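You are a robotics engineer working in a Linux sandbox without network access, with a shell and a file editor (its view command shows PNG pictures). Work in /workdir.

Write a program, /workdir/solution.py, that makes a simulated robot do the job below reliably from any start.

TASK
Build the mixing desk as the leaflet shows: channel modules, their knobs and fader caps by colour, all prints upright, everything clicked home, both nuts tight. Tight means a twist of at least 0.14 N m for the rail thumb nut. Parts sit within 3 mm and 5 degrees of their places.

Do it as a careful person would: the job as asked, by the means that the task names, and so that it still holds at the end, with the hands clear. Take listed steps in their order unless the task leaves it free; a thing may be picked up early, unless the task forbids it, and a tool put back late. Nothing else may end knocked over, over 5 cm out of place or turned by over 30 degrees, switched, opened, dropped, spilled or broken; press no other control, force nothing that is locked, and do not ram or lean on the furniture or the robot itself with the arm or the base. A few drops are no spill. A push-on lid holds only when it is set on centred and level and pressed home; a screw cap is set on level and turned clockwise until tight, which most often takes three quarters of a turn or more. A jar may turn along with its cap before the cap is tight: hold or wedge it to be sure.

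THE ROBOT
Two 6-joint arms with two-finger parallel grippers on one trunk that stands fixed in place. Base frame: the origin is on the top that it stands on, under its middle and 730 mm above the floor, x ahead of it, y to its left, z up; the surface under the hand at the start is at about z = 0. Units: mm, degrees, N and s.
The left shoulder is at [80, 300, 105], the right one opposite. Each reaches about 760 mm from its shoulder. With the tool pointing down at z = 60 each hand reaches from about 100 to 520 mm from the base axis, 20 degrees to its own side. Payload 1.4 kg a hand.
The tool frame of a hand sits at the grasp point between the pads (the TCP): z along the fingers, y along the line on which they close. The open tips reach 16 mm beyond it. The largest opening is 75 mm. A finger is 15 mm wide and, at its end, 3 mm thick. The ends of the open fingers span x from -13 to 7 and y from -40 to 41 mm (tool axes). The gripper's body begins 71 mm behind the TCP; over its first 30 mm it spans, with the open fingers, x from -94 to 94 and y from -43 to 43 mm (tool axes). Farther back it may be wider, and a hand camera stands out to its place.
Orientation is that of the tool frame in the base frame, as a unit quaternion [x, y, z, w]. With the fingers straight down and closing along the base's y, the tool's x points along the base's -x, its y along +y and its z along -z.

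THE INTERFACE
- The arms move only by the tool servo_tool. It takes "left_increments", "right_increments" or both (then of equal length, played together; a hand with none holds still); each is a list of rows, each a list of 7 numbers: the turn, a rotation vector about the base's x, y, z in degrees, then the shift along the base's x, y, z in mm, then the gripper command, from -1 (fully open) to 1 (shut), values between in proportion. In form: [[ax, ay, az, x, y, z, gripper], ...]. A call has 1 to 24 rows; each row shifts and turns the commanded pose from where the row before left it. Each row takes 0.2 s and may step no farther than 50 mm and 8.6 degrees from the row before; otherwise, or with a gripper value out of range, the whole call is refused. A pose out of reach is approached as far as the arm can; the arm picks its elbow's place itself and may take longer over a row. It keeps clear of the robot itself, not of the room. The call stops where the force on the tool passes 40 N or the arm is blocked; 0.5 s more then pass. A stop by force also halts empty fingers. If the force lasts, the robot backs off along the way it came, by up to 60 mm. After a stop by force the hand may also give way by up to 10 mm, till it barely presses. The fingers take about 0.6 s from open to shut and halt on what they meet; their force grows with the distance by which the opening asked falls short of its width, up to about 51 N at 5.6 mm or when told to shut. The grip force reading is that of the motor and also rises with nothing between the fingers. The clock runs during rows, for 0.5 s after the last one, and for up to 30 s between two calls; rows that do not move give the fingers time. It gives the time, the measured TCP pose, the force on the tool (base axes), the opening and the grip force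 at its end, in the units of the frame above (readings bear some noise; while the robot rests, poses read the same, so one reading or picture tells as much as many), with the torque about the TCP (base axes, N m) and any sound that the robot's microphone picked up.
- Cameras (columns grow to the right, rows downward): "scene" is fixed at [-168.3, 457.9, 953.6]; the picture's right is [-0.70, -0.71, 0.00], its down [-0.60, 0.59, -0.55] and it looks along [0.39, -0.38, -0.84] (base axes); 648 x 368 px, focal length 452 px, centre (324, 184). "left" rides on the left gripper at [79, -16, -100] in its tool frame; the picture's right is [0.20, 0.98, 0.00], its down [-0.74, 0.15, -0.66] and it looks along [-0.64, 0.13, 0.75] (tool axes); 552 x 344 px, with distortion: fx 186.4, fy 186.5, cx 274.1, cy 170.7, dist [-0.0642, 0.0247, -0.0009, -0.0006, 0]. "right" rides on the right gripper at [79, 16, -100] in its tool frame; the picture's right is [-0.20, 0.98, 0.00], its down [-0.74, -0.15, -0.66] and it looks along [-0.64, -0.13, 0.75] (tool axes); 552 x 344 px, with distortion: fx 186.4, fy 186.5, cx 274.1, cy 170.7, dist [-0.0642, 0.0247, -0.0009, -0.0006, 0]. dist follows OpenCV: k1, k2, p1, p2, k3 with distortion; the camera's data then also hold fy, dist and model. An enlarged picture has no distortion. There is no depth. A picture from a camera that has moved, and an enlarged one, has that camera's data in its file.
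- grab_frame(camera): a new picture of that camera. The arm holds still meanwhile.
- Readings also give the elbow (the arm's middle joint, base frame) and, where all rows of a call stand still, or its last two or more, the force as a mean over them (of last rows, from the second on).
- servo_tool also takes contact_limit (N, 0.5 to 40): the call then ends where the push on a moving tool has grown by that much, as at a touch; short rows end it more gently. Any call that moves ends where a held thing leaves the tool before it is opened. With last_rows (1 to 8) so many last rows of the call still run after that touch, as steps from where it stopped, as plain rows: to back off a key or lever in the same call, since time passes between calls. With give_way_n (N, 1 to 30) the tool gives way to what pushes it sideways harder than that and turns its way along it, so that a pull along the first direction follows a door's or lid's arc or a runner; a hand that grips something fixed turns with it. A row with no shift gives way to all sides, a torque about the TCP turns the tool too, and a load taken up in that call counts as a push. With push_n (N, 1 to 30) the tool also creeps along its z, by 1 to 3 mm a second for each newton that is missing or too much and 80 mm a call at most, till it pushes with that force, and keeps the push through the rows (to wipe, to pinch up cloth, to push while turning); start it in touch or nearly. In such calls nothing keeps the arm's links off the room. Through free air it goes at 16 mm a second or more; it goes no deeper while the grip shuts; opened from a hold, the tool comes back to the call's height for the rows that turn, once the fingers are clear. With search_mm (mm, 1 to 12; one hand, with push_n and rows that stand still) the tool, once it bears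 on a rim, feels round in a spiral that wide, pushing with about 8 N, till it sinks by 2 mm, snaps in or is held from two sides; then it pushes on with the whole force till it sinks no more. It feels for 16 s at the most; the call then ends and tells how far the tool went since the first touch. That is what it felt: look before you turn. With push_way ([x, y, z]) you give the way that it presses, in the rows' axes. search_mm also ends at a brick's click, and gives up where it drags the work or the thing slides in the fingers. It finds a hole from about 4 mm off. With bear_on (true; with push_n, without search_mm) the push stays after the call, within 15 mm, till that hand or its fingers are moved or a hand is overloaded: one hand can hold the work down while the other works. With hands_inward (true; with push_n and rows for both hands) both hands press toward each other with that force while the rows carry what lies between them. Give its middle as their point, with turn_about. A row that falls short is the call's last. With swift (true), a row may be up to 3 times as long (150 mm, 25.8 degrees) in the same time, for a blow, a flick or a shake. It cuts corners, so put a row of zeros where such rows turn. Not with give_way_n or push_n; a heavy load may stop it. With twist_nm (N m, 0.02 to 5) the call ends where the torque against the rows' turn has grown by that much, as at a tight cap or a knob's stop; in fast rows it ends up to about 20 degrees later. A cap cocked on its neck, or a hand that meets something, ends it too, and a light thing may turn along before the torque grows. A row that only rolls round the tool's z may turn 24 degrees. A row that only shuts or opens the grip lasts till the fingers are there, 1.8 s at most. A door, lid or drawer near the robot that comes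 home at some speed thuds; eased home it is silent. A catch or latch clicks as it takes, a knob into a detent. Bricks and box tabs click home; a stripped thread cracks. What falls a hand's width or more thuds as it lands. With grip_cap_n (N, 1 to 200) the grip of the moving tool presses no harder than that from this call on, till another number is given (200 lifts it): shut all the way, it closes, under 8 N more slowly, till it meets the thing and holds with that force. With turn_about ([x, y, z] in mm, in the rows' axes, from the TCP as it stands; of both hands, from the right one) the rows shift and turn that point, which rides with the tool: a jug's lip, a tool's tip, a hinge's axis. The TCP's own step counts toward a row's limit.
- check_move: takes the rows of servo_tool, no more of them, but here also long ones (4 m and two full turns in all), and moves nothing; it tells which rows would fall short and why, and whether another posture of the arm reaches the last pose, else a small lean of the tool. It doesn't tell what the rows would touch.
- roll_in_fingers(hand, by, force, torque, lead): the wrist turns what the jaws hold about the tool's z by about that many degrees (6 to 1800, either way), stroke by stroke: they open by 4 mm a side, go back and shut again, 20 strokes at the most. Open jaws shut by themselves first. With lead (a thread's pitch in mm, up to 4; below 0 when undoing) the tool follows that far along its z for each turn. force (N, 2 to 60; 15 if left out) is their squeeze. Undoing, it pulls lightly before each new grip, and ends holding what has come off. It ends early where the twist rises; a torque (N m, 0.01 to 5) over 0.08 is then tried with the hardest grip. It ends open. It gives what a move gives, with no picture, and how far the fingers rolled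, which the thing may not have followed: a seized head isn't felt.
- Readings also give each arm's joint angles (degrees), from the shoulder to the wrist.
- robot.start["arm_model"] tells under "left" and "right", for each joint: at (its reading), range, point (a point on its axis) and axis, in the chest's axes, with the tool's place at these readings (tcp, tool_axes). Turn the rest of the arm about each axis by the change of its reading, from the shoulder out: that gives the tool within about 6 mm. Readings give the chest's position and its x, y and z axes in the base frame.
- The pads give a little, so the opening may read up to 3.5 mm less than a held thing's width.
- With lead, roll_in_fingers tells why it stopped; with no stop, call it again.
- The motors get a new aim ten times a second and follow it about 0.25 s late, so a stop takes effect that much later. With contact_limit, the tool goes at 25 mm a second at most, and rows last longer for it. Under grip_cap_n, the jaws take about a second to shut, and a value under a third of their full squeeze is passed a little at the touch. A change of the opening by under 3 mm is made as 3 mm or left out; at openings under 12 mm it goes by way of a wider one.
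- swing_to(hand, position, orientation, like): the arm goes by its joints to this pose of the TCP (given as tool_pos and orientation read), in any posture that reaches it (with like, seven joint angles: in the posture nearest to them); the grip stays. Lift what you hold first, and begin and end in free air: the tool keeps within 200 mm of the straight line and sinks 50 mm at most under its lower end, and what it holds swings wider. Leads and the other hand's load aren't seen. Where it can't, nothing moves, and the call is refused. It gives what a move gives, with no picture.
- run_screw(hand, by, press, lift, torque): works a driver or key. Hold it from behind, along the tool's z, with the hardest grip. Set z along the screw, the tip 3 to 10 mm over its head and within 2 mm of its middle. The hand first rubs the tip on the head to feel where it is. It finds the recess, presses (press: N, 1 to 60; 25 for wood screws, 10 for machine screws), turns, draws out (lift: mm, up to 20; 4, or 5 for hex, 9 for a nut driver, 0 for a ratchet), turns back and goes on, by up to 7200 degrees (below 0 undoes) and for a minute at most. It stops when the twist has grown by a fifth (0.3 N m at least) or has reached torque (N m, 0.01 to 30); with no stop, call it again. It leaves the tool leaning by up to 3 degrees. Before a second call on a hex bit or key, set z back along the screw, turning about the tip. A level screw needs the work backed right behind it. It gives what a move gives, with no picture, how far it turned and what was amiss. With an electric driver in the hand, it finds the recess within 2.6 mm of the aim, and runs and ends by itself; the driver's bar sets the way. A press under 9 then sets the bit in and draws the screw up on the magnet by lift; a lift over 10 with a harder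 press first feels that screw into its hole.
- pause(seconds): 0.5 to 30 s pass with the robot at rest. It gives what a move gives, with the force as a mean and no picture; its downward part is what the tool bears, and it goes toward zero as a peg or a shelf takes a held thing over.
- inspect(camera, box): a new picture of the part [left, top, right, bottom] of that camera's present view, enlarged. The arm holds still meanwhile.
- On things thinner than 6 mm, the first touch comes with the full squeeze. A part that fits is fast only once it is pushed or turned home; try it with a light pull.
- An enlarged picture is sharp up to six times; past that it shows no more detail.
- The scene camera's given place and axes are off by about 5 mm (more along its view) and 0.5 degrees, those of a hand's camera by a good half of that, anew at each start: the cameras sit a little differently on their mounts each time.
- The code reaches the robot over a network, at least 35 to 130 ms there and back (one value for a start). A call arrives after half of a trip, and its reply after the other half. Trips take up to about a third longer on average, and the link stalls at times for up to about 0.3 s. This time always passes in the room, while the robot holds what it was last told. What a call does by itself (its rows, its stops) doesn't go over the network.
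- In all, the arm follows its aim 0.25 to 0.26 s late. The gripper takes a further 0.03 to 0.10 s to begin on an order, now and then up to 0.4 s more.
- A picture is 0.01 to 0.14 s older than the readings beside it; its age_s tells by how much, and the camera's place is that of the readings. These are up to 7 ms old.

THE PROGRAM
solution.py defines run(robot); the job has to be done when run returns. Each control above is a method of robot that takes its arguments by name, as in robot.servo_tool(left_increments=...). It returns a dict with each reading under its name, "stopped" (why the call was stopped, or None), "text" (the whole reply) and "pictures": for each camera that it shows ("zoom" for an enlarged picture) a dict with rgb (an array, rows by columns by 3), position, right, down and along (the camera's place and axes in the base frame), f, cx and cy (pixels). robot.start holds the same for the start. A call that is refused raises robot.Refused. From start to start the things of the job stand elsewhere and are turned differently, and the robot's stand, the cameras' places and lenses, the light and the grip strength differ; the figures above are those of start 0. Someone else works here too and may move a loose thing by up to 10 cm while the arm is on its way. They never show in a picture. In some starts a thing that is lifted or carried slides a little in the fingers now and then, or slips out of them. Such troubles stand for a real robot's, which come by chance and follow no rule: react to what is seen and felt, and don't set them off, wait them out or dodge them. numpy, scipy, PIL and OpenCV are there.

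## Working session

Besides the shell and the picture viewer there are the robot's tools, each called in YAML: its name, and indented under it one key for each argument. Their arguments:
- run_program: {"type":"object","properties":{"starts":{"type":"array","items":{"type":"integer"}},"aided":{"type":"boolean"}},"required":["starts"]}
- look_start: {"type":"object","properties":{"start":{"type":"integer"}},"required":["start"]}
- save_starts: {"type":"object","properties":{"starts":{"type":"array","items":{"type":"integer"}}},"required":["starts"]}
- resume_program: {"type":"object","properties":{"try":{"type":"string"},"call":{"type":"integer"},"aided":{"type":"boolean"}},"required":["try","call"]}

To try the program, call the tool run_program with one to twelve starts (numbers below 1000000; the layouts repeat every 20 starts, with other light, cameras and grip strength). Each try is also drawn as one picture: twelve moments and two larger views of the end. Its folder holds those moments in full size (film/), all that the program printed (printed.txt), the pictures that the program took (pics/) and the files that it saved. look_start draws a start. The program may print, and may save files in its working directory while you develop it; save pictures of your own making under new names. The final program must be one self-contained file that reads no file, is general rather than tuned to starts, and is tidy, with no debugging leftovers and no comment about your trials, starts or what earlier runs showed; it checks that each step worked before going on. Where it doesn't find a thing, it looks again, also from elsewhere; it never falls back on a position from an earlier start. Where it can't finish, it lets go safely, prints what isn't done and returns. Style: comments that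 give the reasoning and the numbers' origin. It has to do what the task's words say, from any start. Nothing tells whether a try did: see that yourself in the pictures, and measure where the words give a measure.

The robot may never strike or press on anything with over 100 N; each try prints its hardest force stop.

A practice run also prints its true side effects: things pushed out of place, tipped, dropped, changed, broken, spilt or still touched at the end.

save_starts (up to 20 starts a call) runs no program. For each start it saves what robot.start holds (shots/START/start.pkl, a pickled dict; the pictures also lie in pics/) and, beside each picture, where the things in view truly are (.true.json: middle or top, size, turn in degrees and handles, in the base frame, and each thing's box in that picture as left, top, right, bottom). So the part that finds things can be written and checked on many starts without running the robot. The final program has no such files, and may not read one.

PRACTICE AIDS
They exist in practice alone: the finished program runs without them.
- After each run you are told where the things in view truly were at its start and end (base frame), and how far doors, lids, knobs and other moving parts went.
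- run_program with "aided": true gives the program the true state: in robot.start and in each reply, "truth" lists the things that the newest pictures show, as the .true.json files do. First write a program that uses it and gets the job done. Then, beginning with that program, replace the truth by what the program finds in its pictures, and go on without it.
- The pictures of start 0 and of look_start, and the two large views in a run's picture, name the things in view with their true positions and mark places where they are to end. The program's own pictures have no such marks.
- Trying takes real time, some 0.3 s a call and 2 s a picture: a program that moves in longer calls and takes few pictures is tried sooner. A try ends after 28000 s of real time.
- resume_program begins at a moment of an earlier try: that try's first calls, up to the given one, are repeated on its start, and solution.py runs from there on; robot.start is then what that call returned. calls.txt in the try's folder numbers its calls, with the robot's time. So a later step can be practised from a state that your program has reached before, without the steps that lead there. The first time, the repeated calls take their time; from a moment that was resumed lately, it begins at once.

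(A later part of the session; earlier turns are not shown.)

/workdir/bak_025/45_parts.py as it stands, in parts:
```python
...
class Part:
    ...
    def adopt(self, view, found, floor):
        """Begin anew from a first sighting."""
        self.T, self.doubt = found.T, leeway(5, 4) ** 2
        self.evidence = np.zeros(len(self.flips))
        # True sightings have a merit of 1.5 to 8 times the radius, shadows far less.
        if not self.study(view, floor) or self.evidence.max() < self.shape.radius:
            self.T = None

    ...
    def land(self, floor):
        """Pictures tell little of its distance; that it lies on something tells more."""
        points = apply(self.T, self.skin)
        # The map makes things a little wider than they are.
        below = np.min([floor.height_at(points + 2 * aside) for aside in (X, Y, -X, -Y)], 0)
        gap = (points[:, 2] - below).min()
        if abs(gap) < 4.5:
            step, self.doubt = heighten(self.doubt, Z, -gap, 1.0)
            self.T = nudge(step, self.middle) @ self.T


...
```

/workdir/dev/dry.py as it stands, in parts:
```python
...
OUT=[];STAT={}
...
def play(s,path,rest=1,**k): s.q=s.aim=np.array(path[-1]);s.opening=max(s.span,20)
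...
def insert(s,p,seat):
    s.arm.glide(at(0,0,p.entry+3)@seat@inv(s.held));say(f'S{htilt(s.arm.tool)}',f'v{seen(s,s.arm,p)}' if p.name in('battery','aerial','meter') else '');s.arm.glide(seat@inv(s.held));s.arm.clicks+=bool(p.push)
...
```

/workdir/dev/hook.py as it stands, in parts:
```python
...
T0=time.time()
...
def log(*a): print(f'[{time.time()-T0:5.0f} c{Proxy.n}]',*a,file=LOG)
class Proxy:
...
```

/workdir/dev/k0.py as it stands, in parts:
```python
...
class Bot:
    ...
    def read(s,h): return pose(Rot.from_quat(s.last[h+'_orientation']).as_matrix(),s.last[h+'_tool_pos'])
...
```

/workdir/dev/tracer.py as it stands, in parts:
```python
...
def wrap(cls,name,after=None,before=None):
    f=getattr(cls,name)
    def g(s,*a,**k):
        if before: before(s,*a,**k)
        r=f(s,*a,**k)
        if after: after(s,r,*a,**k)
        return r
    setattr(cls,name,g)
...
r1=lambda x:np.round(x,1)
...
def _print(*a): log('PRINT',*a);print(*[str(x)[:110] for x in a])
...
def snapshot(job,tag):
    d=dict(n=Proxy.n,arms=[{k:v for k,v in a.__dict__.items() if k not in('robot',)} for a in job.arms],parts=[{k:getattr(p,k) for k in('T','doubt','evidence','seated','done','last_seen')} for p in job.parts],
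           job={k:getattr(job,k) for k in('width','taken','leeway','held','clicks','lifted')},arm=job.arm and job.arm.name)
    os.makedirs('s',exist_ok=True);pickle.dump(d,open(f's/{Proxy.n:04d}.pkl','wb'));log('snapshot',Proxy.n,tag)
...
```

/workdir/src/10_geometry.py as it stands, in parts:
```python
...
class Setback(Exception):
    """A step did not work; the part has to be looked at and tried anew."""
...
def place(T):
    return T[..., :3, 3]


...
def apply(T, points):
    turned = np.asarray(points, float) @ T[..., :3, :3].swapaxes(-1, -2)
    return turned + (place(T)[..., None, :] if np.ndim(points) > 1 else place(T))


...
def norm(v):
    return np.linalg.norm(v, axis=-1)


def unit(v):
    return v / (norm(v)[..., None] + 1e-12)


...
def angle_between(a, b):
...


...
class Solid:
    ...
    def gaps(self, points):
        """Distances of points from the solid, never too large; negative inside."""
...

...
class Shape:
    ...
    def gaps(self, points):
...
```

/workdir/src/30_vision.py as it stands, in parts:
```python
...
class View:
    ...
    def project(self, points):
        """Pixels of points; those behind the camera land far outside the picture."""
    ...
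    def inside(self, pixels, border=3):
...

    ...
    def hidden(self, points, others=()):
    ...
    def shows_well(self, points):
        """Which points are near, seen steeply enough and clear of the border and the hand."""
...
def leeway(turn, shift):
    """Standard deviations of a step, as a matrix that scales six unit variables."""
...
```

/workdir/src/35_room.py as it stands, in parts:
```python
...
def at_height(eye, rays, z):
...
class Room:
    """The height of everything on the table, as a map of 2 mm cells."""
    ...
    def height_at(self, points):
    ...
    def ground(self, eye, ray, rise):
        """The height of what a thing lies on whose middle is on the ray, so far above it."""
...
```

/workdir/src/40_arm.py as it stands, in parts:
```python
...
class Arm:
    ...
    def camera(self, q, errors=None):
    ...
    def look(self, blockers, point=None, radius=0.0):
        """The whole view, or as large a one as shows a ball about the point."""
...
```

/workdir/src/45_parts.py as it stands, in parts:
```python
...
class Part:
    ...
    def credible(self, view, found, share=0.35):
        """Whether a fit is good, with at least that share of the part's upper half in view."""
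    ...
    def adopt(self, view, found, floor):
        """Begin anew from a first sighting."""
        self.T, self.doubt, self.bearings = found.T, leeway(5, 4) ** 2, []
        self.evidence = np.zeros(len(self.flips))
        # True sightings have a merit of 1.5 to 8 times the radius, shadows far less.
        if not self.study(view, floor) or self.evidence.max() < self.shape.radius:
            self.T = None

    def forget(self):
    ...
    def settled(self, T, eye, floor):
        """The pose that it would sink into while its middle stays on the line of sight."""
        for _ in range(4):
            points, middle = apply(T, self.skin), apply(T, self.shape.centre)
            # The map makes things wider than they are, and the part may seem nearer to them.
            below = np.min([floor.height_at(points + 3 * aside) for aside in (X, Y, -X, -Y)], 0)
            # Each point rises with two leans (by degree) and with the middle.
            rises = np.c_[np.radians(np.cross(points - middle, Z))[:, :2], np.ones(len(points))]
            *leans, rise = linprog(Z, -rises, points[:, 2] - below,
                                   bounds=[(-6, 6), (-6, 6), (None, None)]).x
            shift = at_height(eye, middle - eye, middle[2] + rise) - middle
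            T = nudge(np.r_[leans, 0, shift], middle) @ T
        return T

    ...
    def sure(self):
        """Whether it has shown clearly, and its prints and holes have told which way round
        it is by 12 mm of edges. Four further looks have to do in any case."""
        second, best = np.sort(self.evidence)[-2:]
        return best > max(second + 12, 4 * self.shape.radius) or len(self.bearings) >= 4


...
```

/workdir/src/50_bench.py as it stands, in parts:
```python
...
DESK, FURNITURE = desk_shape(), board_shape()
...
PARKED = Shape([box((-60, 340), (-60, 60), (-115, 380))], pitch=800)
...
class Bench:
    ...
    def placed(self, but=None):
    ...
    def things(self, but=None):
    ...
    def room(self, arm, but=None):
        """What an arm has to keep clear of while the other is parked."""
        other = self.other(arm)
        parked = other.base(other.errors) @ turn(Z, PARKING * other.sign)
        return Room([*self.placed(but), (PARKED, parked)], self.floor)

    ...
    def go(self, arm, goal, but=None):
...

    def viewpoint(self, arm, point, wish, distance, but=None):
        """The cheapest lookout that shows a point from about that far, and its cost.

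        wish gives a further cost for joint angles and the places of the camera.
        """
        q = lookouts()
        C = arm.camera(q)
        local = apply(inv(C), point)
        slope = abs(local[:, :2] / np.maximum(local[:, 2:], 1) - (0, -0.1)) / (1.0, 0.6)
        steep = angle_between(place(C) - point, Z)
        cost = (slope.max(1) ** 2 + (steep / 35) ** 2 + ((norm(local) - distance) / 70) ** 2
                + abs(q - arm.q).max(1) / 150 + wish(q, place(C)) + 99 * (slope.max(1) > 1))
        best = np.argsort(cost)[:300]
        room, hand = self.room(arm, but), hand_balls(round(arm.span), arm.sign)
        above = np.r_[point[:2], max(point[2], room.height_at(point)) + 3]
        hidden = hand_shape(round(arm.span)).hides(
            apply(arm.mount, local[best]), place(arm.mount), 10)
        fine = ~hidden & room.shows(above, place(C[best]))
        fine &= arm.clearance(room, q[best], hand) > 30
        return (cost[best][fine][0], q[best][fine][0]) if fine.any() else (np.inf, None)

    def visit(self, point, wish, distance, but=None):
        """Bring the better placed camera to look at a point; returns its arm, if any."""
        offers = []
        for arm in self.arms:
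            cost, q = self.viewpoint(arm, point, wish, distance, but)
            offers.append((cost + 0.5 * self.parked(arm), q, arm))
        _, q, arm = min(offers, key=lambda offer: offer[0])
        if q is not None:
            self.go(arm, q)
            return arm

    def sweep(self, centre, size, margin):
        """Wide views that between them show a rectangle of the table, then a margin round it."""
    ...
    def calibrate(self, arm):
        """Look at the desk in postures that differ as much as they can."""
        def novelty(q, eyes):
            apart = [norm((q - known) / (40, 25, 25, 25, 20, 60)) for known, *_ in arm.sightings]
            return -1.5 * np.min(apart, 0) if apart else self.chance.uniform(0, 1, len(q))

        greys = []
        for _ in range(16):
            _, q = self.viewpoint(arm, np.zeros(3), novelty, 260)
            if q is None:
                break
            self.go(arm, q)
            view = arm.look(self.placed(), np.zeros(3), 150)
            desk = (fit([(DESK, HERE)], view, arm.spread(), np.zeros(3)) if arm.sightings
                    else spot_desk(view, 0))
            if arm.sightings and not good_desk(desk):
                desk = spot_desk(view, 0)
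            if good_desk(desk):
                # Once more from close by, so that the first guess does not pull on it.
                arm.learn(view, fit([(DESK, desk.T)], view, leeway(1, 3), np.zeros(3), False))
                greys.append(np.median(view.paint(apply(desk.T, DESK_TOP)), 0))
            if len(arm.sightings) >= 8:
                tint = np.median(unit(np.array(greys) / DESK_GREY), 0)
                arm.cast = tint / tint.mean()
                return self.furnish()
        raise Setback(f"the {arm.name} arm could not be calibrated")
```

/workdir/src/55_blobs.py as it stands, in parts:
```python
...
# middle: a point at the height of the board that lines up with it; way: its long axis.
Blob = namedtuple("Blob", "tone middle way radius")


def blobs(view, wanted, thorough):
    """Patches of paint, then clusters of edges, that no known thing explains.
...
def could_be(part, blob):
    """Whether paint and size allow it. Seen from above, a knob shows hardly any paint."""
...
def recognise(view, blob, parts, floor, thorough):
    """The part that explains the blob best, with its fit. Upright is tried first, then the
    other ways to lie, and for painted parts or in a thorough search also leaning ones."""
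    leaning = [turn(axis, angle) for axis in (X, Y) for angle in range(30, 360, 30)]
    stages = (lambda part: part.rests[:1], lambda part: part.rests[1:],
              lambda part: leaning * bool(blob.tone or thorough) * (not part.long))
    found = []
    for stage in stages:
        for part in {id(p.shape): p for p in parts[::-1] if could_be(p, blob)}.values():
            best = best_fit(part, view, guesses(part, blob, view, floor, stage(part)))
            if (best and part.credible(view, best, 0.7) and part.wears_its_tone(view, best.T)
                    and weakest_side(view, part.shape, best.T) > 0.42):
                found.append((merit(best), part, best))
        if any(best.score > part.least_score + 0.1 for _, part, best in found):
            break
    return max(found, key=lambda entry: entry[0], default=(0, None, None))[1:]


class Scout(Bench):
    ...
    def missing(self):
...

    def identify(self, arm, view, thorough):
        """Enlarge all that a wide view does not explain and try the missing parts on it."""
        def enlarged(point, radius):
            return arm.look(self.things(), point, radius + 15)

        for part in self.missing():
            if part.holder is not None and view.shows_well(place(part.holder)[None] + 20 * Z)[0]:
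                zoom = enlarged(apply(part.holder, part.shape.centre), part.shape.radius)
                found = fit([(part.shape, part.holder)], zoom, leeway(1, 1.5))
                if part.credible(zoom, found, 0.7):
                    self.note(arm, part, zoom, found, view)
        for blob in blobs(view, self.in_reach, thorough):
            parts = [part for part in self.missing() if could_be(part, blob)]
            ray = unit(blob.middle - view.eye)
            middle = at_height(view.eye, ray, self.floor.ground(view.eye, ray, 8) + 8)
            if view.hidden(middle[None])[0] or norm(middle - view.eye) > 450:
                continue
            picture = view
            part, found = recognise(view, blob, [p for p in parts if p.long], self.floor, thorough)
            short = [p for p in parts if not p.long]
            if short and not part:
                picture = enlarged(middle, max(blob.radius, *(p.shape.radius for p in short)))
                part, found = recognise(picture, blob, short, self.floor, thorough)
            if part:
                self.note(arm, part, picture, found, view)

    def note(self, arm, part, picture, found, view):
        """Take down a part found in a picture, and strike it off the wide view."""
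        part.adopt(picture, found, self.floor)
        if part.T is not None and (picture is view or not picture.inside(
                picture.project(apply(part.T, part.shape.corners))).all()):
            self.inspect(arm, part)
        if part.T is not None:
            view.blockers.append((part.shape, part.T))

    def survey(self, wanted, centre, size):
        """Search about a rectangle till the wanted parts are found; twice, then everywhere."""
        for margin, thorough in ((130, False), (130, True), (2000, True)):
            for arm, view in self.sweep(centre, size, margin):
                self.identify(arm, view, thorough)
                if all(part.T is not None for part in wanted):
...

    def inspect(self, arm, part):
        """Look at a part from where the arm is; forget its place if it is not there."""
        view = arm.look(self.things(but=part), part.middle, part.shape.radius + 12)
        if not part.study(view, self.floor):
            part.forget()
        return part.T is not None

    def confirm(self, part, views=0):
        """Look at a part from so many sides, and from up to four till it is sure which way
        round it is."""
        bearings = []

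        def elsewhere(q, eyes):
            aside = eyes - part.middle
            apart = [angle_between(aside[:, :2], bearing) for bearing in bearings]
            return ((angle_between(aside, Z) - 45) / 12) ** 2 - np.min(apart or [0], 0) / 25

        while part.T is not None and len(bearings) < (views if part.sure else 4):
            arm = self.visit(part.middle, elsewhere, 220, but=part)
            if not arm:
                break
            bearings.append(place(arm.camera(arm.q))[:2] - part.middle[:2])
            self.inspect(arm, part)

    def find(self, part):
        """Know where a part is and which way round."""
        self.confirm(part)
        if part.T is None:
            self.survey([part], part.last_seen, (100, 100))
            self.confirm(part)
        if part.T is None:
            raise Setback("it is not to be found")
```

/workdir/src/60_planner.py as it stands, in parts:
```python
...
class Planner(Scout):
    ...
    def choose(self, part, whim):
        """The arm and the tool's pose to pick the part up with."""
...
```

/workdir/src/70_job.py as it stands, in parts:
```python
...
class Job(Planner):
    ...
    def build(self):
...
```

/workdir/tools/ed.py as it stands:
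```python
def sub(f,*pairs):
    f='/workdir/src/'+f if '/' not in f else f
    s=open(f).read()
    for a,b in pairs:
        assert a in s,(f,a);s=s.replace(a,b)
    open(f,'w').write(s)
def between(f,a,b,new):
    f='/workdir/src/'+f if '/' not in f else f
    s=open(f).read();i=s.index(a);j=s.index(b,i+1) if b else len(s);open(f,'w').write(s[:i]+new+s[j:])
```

```bash
cd /workdir; cat > /tmp/e4.py <<'E'
from ed import *
P='src/45_parts.py'
sub(P,("""            # The map makes things wider than they are, and the part may seem nearer to them.
            below = np.min([floor.height_at(points + 3 * aside)""","""            # The map makes things a little wider than they are.
            below = np.min([floor.height_at(points + 2 * aside)"""),("4 * self.shape.radius) or len","3.5 * self.shape.radius) or len"))
B='src/55_blobs.py'
sub(B,("stages = (lambda part: part.rests[:1], lambda","stages = (lambda part: part.rests[:part.holder is None], lambda"))
between(B,'    def identify(self','    def inspect(self','''    def identify(self, arm, view, thorough):
        """Enlarge all that a wide view does not explain and try the missing parts on it.
        Only a thorough search looks on the desk, or for a part outside its holder."""
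        def enlarged(point, radius):
            return arm.look(self.things(), point, radius + 15)

        for part in self.missing():
            if part.holder is not None and view.shows_well(place(part.holder)[None] + 20 * Z)[0]:
                zoom = enlarged(apply(part.holder, part.shape.centre), part.shape.radius)
                self.note(arm, part, zoom, fit([(part.shape, part.holder)], zoom, leeway(1, 1.5)),
                          view)
        for blob in blobs(view, self.in_reach, thorough):
            parts = [part for part in self.missing()
                     if could_be(part, blob) and (thorough or part.holder is None)]
            ray = unit(blob.middle - view.eye)
            middle = at_height(view.eye, ray, self.floor.ground(view.eye, ray, 8) + 8)
            if (view.hidden(middle[None])[0] or norm(middle - view.eye) > 450
                    or middle[2] > 0 and not thorough):
                continue
            picture = view
            part, found = recognise(view, blob, [p for p in parts if p.long], self.floor, thorough)
            short = [p for p in parts if not p.long]
            if short and not part:
                picture = enlarged(middle, max(blob.radius, *(p.shape.radius for p in short)))
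                part, found = recognise(picture, blob, short, self.floor, thorough)
            if part:
                self.note(arm, part, picture, found, view)

    def note(self, arm, part, picture, found, view):
        """Take down a part found in a picture, and strike it off the wide view."""
        if part.credible(picture, found, 0.7):
            part.adopt(picture, found, self.floor)
        if part.T is not None and (picture is view or not picture.inside(
                picture.project(apply(part.T, part.shape.corners))).all()):
            self.inspect(arm, part)
        if part.T is not None and self.clashes(part):
            part.forget()
        if part.T is not None:
            view.blockers.append((part.shape, part.T))

    def clashes(self, part):
        """Whether a sighting would put it well inside another thing."""
        points = apply(part.T, part.skin)
        return any((shape.gaps(apply(inv(T), points)) < -4).mean() > 0.15
                   for shape, T in [(DESK, HERE), *self.placed(but=part)])

    def survey(self, wanted, centre, size, searches=SEARCHES):
        """Search about a rectangle till the wanted parts are found."""
        def found():
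            # A false sighting would keep the true part from being looked for, or hide another.
            for part in self.parts:
                self.confirm(part)
            return set(wanted).isdisjoint(self.missing())

        for margin, thorough in searches:
            for arm, view in self.sweep(centre, size, margin):
                self.identify(arm, view, thorough)
                if set(wanted).isdisjoint(self.missing()) and found():
                    return
            if found():
                return

''')
between(B,'    def confirm(self','XXXX','''''') if False else None
s=open(B).read();s=s[:s.index('    def confirm(self')]+'''    def confirm(self, part, views=0):
        """Look at a loose part from so many new sides, and on till it is sure."""
        def elsewhere(q, eyes):
            aside = eyes - part.middle
            apart = [angle_between(aside[:, :2], bearing) for bearing in part.bearings]
            return ((angle_between(aside, Z) - 45) / 12) ** 2 - np.min(apart or [0], 0) / 25

        while part.T is not None and not part.seated and (views > 0 or not part.sure):
            arm, views = self.visit(part.middle, elsewhere, 220, but=part), views - 1
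            part.bearings.append(place(arm.camera(arm.q))[:2] - part.middle[:2] if arm else X[:2])
            if arm:
                self.inspect(arm, part)

    def find(self, part):
        """Know where a part is and which way round."""
        self.confirm(part)
        if part.T is None:
            self.survey([part], part.last_seen, (100, 100))
        if part.T is None:
            # It may have been taken for another part of its colour.
            for other in self.parts:
                if other.tone == part.tone and not other.seated:
                    other.forget()
            raise Setback("it is not to be found")
''';open(B,'w').write(s)
sub(B,('''Blob = namedtuple("Blob", "tone middle way radius")
''','''Blob = namedtuple("Blob", "tone middle way radius")
# One search after another: how far round the likeliest place, and whether it is thorough.
SEARCHES = ((160, False), (160, True), (2000, True))
'''))
C='src/50_bench.py'
sub(C,('''        return Room([*self.placed(but), (PARKED, parked)], self.floor)''','''        # Till it has been seen, a tall part is taken to stand in its holder.
        unseen = [(p.shape, p.holder) for p in self.parts if p.T is None and p.holder is not None]
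        return Room([*self.placed(but), *unseen, (PARKED, parked)], self.floor)'''),
('''        _, q, arm = min(offers, key=lambda offer: offer[0])
        if q is not None:
            self.go(arm, q)
            return arm
''','''        for _, q, arm in sorted(offers, key=lambda offer: offer[0]):
            if q is not None and self.attempt(arm, q):
                return arm
'''),
('''    def viewpoint(self''','''    def attempt(self, arm, goal):
        """Go to a lookout, if a way can be found; there are always others to choose."""
        with contextlib.suppress(Setback):
            self.go(arm, goal)
            return True

    def viewpoint(self'''),
('''            if q is None:
                break
            self.go(arm, q)
''','''            if q is None or not self.attempt(arm, q):
                continue
'''),
("            return -1.5 * np.min(apart, 0) if apart else self.chance.uniform(0, 1, len(q))","            return self.chance.uniform(0, 1, len(q)) - 1.5 * np.min(apart or [0], 0)"))
sub('src/45_parts.py',("leeway(5, 4) ** 2, []","leeway(5, 4) ** 2, [view.eye[:2] - place(found.T)[:2]]"),("len(self.bearings) >= 4","len(self.bearings) > 4"))
E
PYTHONPATH=tools python /tmp/e4.py; sed -n '/def adopt/,/def forget/p' src/45_parts.py; grep -E 'study (meter|master knob) ' runs/023_start18/log.txt runs/024_start35/log.txt | head -5 | cut -c1-150;  grep -E 'study yellow module ' runs/023_start1/log.txt | head -3 | cut -c1-150; tail -3 runs/024_start30/log.txt | cut -c1-200; tail -5 runs/024_start30/printed.txt
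```

```text
    def adopt(self, view, found, floor):
        """Begin anew from a first sighting."""
        self.T, self.doubt, self.bearings = found.T, leeway(5, 4) ** 2, [view.eye[:2] - place(found.T)[:2]]
        self.evidence = np.zeros(len(self.flips))
        # True sightings have a merit of 1.5 to 8 times the radius, shadows far less.
        if not self.study(view, floor) or self.evidence.max() < self.shape.radius:
            self.T = None

    def forget(self):
runs/023_start18/log.txt:[  110 c59] study master knob 59 True [ -41.  -289.6  -28. ] tilt 0.0 ev [62.  8.]
runs/023_start18/log.txt:[  276 c133] study meter 133 True [ 165.2 -198.1  -13.5] tilt 90.2 ev [43.  8.  8. 43.]
runs/023_start18/log.txt:[  279 c134] study meter 134 True [ 164.4 -197.9  -13.4] tilt 90.1 ev [88. 34. 34. 88.]
runs/023_start18/log.txt:[  282 c136] study meter 136 False [ 164.4 -197.9  -13.4] tilt 90.1 ev [88. 34. 34. 88.]
runs/023_start18/log.txt:[ 2771 c1267] study meter 1267 True [ 108.9 -205.3  -14.9] tilt 0.0 ev [256.  78.  78.  98.]
[   83 c49] study yellow module 48 True [ 37.  201.6 -12.6] tilt 8.9 ev [181. 106. 143.  20.]
[   85 c50] study yellow module 50 True [ 37.2 200.9 -12.4] tilt 6.1 ev [368. 197. 261.  65.]
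[  609 c211] study yellow module 211 True [ 38.6 202.2 -14.2] tilt 5.2 ev [652. 334. 372. 139.]
[  234 c69] study rail 69 True [-229.6  106.1  -37.2] tilt 9.3 ev [551. 286.]
[  238 c70] PRINT Giving up: the right arm finds no clear way
[  246 c72] PRINT Not done: red module, yellow module, green module, blue module, rail, left nut, right nut, red knob, yellow knob, green knob, blue knob, red fader cap, yellow fader cap, green fader 
Giving up: the right arm finds no clear way
Not done: red module, yellow module, green module, blue module, rail, left nut, right nut, red knob, yellow kn
```

```bash
cd /workdir; cat > /tmp/e5.py <<'E'
from ed import *
sub('src/45_parts.py',("""        self.T, self.doubt, self.bearings = found.T, leeway(5, 4) ** 2, [view.eye[:2] - place(found.T)[:2]]
        self.evidence = np.zeros(len(self.flips))
""","""        self.T, self.doubt = found.T, leeway(5, 4) ** 2
        self.evidence, self.bearings = np.zeros(len(self.flips)), [(view.eye - self.middle)[:2]]
"""))
sub('dev/tracer.py',("for k in('T','doubt','evidence','seated','done','last_seen')","for k in('T','doubt','evidence','seated','done','last_seen','bearings','layovers')"))
open('dev/tracer.py','a').write('''
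_slide=Job.slide
def slide(s,way):
    rows=[];play=s.arm.play;t0=place(s.arm.tool)
    def p(*a,**k): play(*a,**k);rows.append(','.join(f'{x:.1f}' for x in place(s.arm.tool)-t0))
    s.arm.play=p
    try: _slide(s,way)
    finally: del s.arm.play
    log('  slide',r1(way),*rows)
Job.slide=slide
wrap(Scout,'survey',before=lambda s,w,c,*a:log('SURVEY',len(w),w[0].name,r1(c)))
wrap(Scout,'clashes',lambda s,r,p:r and log('clash',p.name))
class Cap_(BaseException): pass
def trial(robot,cap=3400,goes=5,job=None):
    """whole job, but parts that keep failing are skipped and the real time is capped"""
    def check(s,*a,**k):
        if time.time()-T0>cap and not s.arm: raise Cap_()
    wrap(Bench,'go',before=check);wrap(Job,'fit_part',before=check)
    whole=Job.assemble;core.GOES=goes
    def assemble(s):
        while True:
            try: return whole(s)
            except Setback as e:
                p=[p for p in s.parts if not p.done][0];_print('SKIP',p.name);p.done=True
                for o in s.parts:
                    if isinstance(p,Module) and o.tone==p.tone or isinstance(p,Rail) and isinstance(o,Nut): o.done=True
    Job.assemble=assemble
    try: core.run(Proxy(robot)) if job is None else job.assemble()
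    except Cap_: _print('TIME CAP')
''')
E
PYTHONPATH=tools python /tmp/e5.py
cat > tools/build.py <<'E'
"""concatenate src into one file: build.py OUT"""
import glob,sys
text=open('/workdir/header.txt').read()+''.join(open(f).read() for f in sorted(glob.glob('/workdir/src/*.py')))
open(sys.argv[1],'w').write(text)
for i,l in enumerate(text.splitlines(),1):
    if len(l)>100: print(i,len(l),l.strip()[:60])
compile(text,'x','exec');print(len(text.splitlines()),'lines')
E
cat > header.txt <<'E'
"""Builds the mixing desk in the leaflet's order.

The arms' readings are off by millimetres and degrees, and the seats forgive
about one millimetre. So the desk itself serves as a calibration target: all is
placed in its frame (its top is z = 0), and each part is lined up with its seat
by pictures that show both at once, then felt in and pushed till it clicks.

Parts are found by fitting models of them to the edges in the hand cameras'
pictures. One that lies so that no hold leads to its seat is put down on the way
and taken anew. Lengths are in mm, angles in degrees and forces in N.
"""
E
python tools/build.py /tmp/sol.py; python -m pyflakes /tmp/sol.py 2>&1 | head; cat > dev/whole.py <<'E'
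import sys;sys.path.insert(0,'/workdir/dev')
from tracer import *
def run(robot): trial(robot)
E
cp dev/whole.py solution.py; OMP_NUM_THREADS=1 timeout 100 python dev/dry.py 44,28 2>&1 | tail -14
```

```text
1315 103 master = Knob("master knob", knob_shape((17.2, 16), 20, 13.6
1625 101 rough.append(((share - 0.2) * edges.weight @ edges.length, n
1886 101 points = points[(points[:, 2] <= BOARD + 1) & (room.gaps(poi
1939 101 for more, lying, _ in self.attitudes(arm, part, holds.T[k], 
2161 101 """Whether a picture shows it in its seat, or up to a rise a
2215 102 tools = at(0, 0, 2.5) @ part.seat @ turn(Z, np.arange(0, -36
2344 lines
python3.13: No module named pyflakes
024_start28 18s
  green module: L13.2/4 PUT 48 L4.1/38 S20 
  yellow knob: R10.7/20 PUT 24 R0.2/0 S0 
  battery: R1.0/13 S20 v42
  meter: R0.0/0 S0 v186
  aerial: R2.7/30 S30 v137
024_start44 24s
  rail: L14.9/0 PUT 32 L0.6/10 S10 
  left nut: R4.6/30 S30 str15
  green knob: R19.8/30 PUT 106 L10.8/52 S40 
  battery: R11.8/20 PUT 33 L2.8/34 S10 v161
  meter: R0.2/10 S10 v204
  aerial: R7.7/40 S40 v12
```

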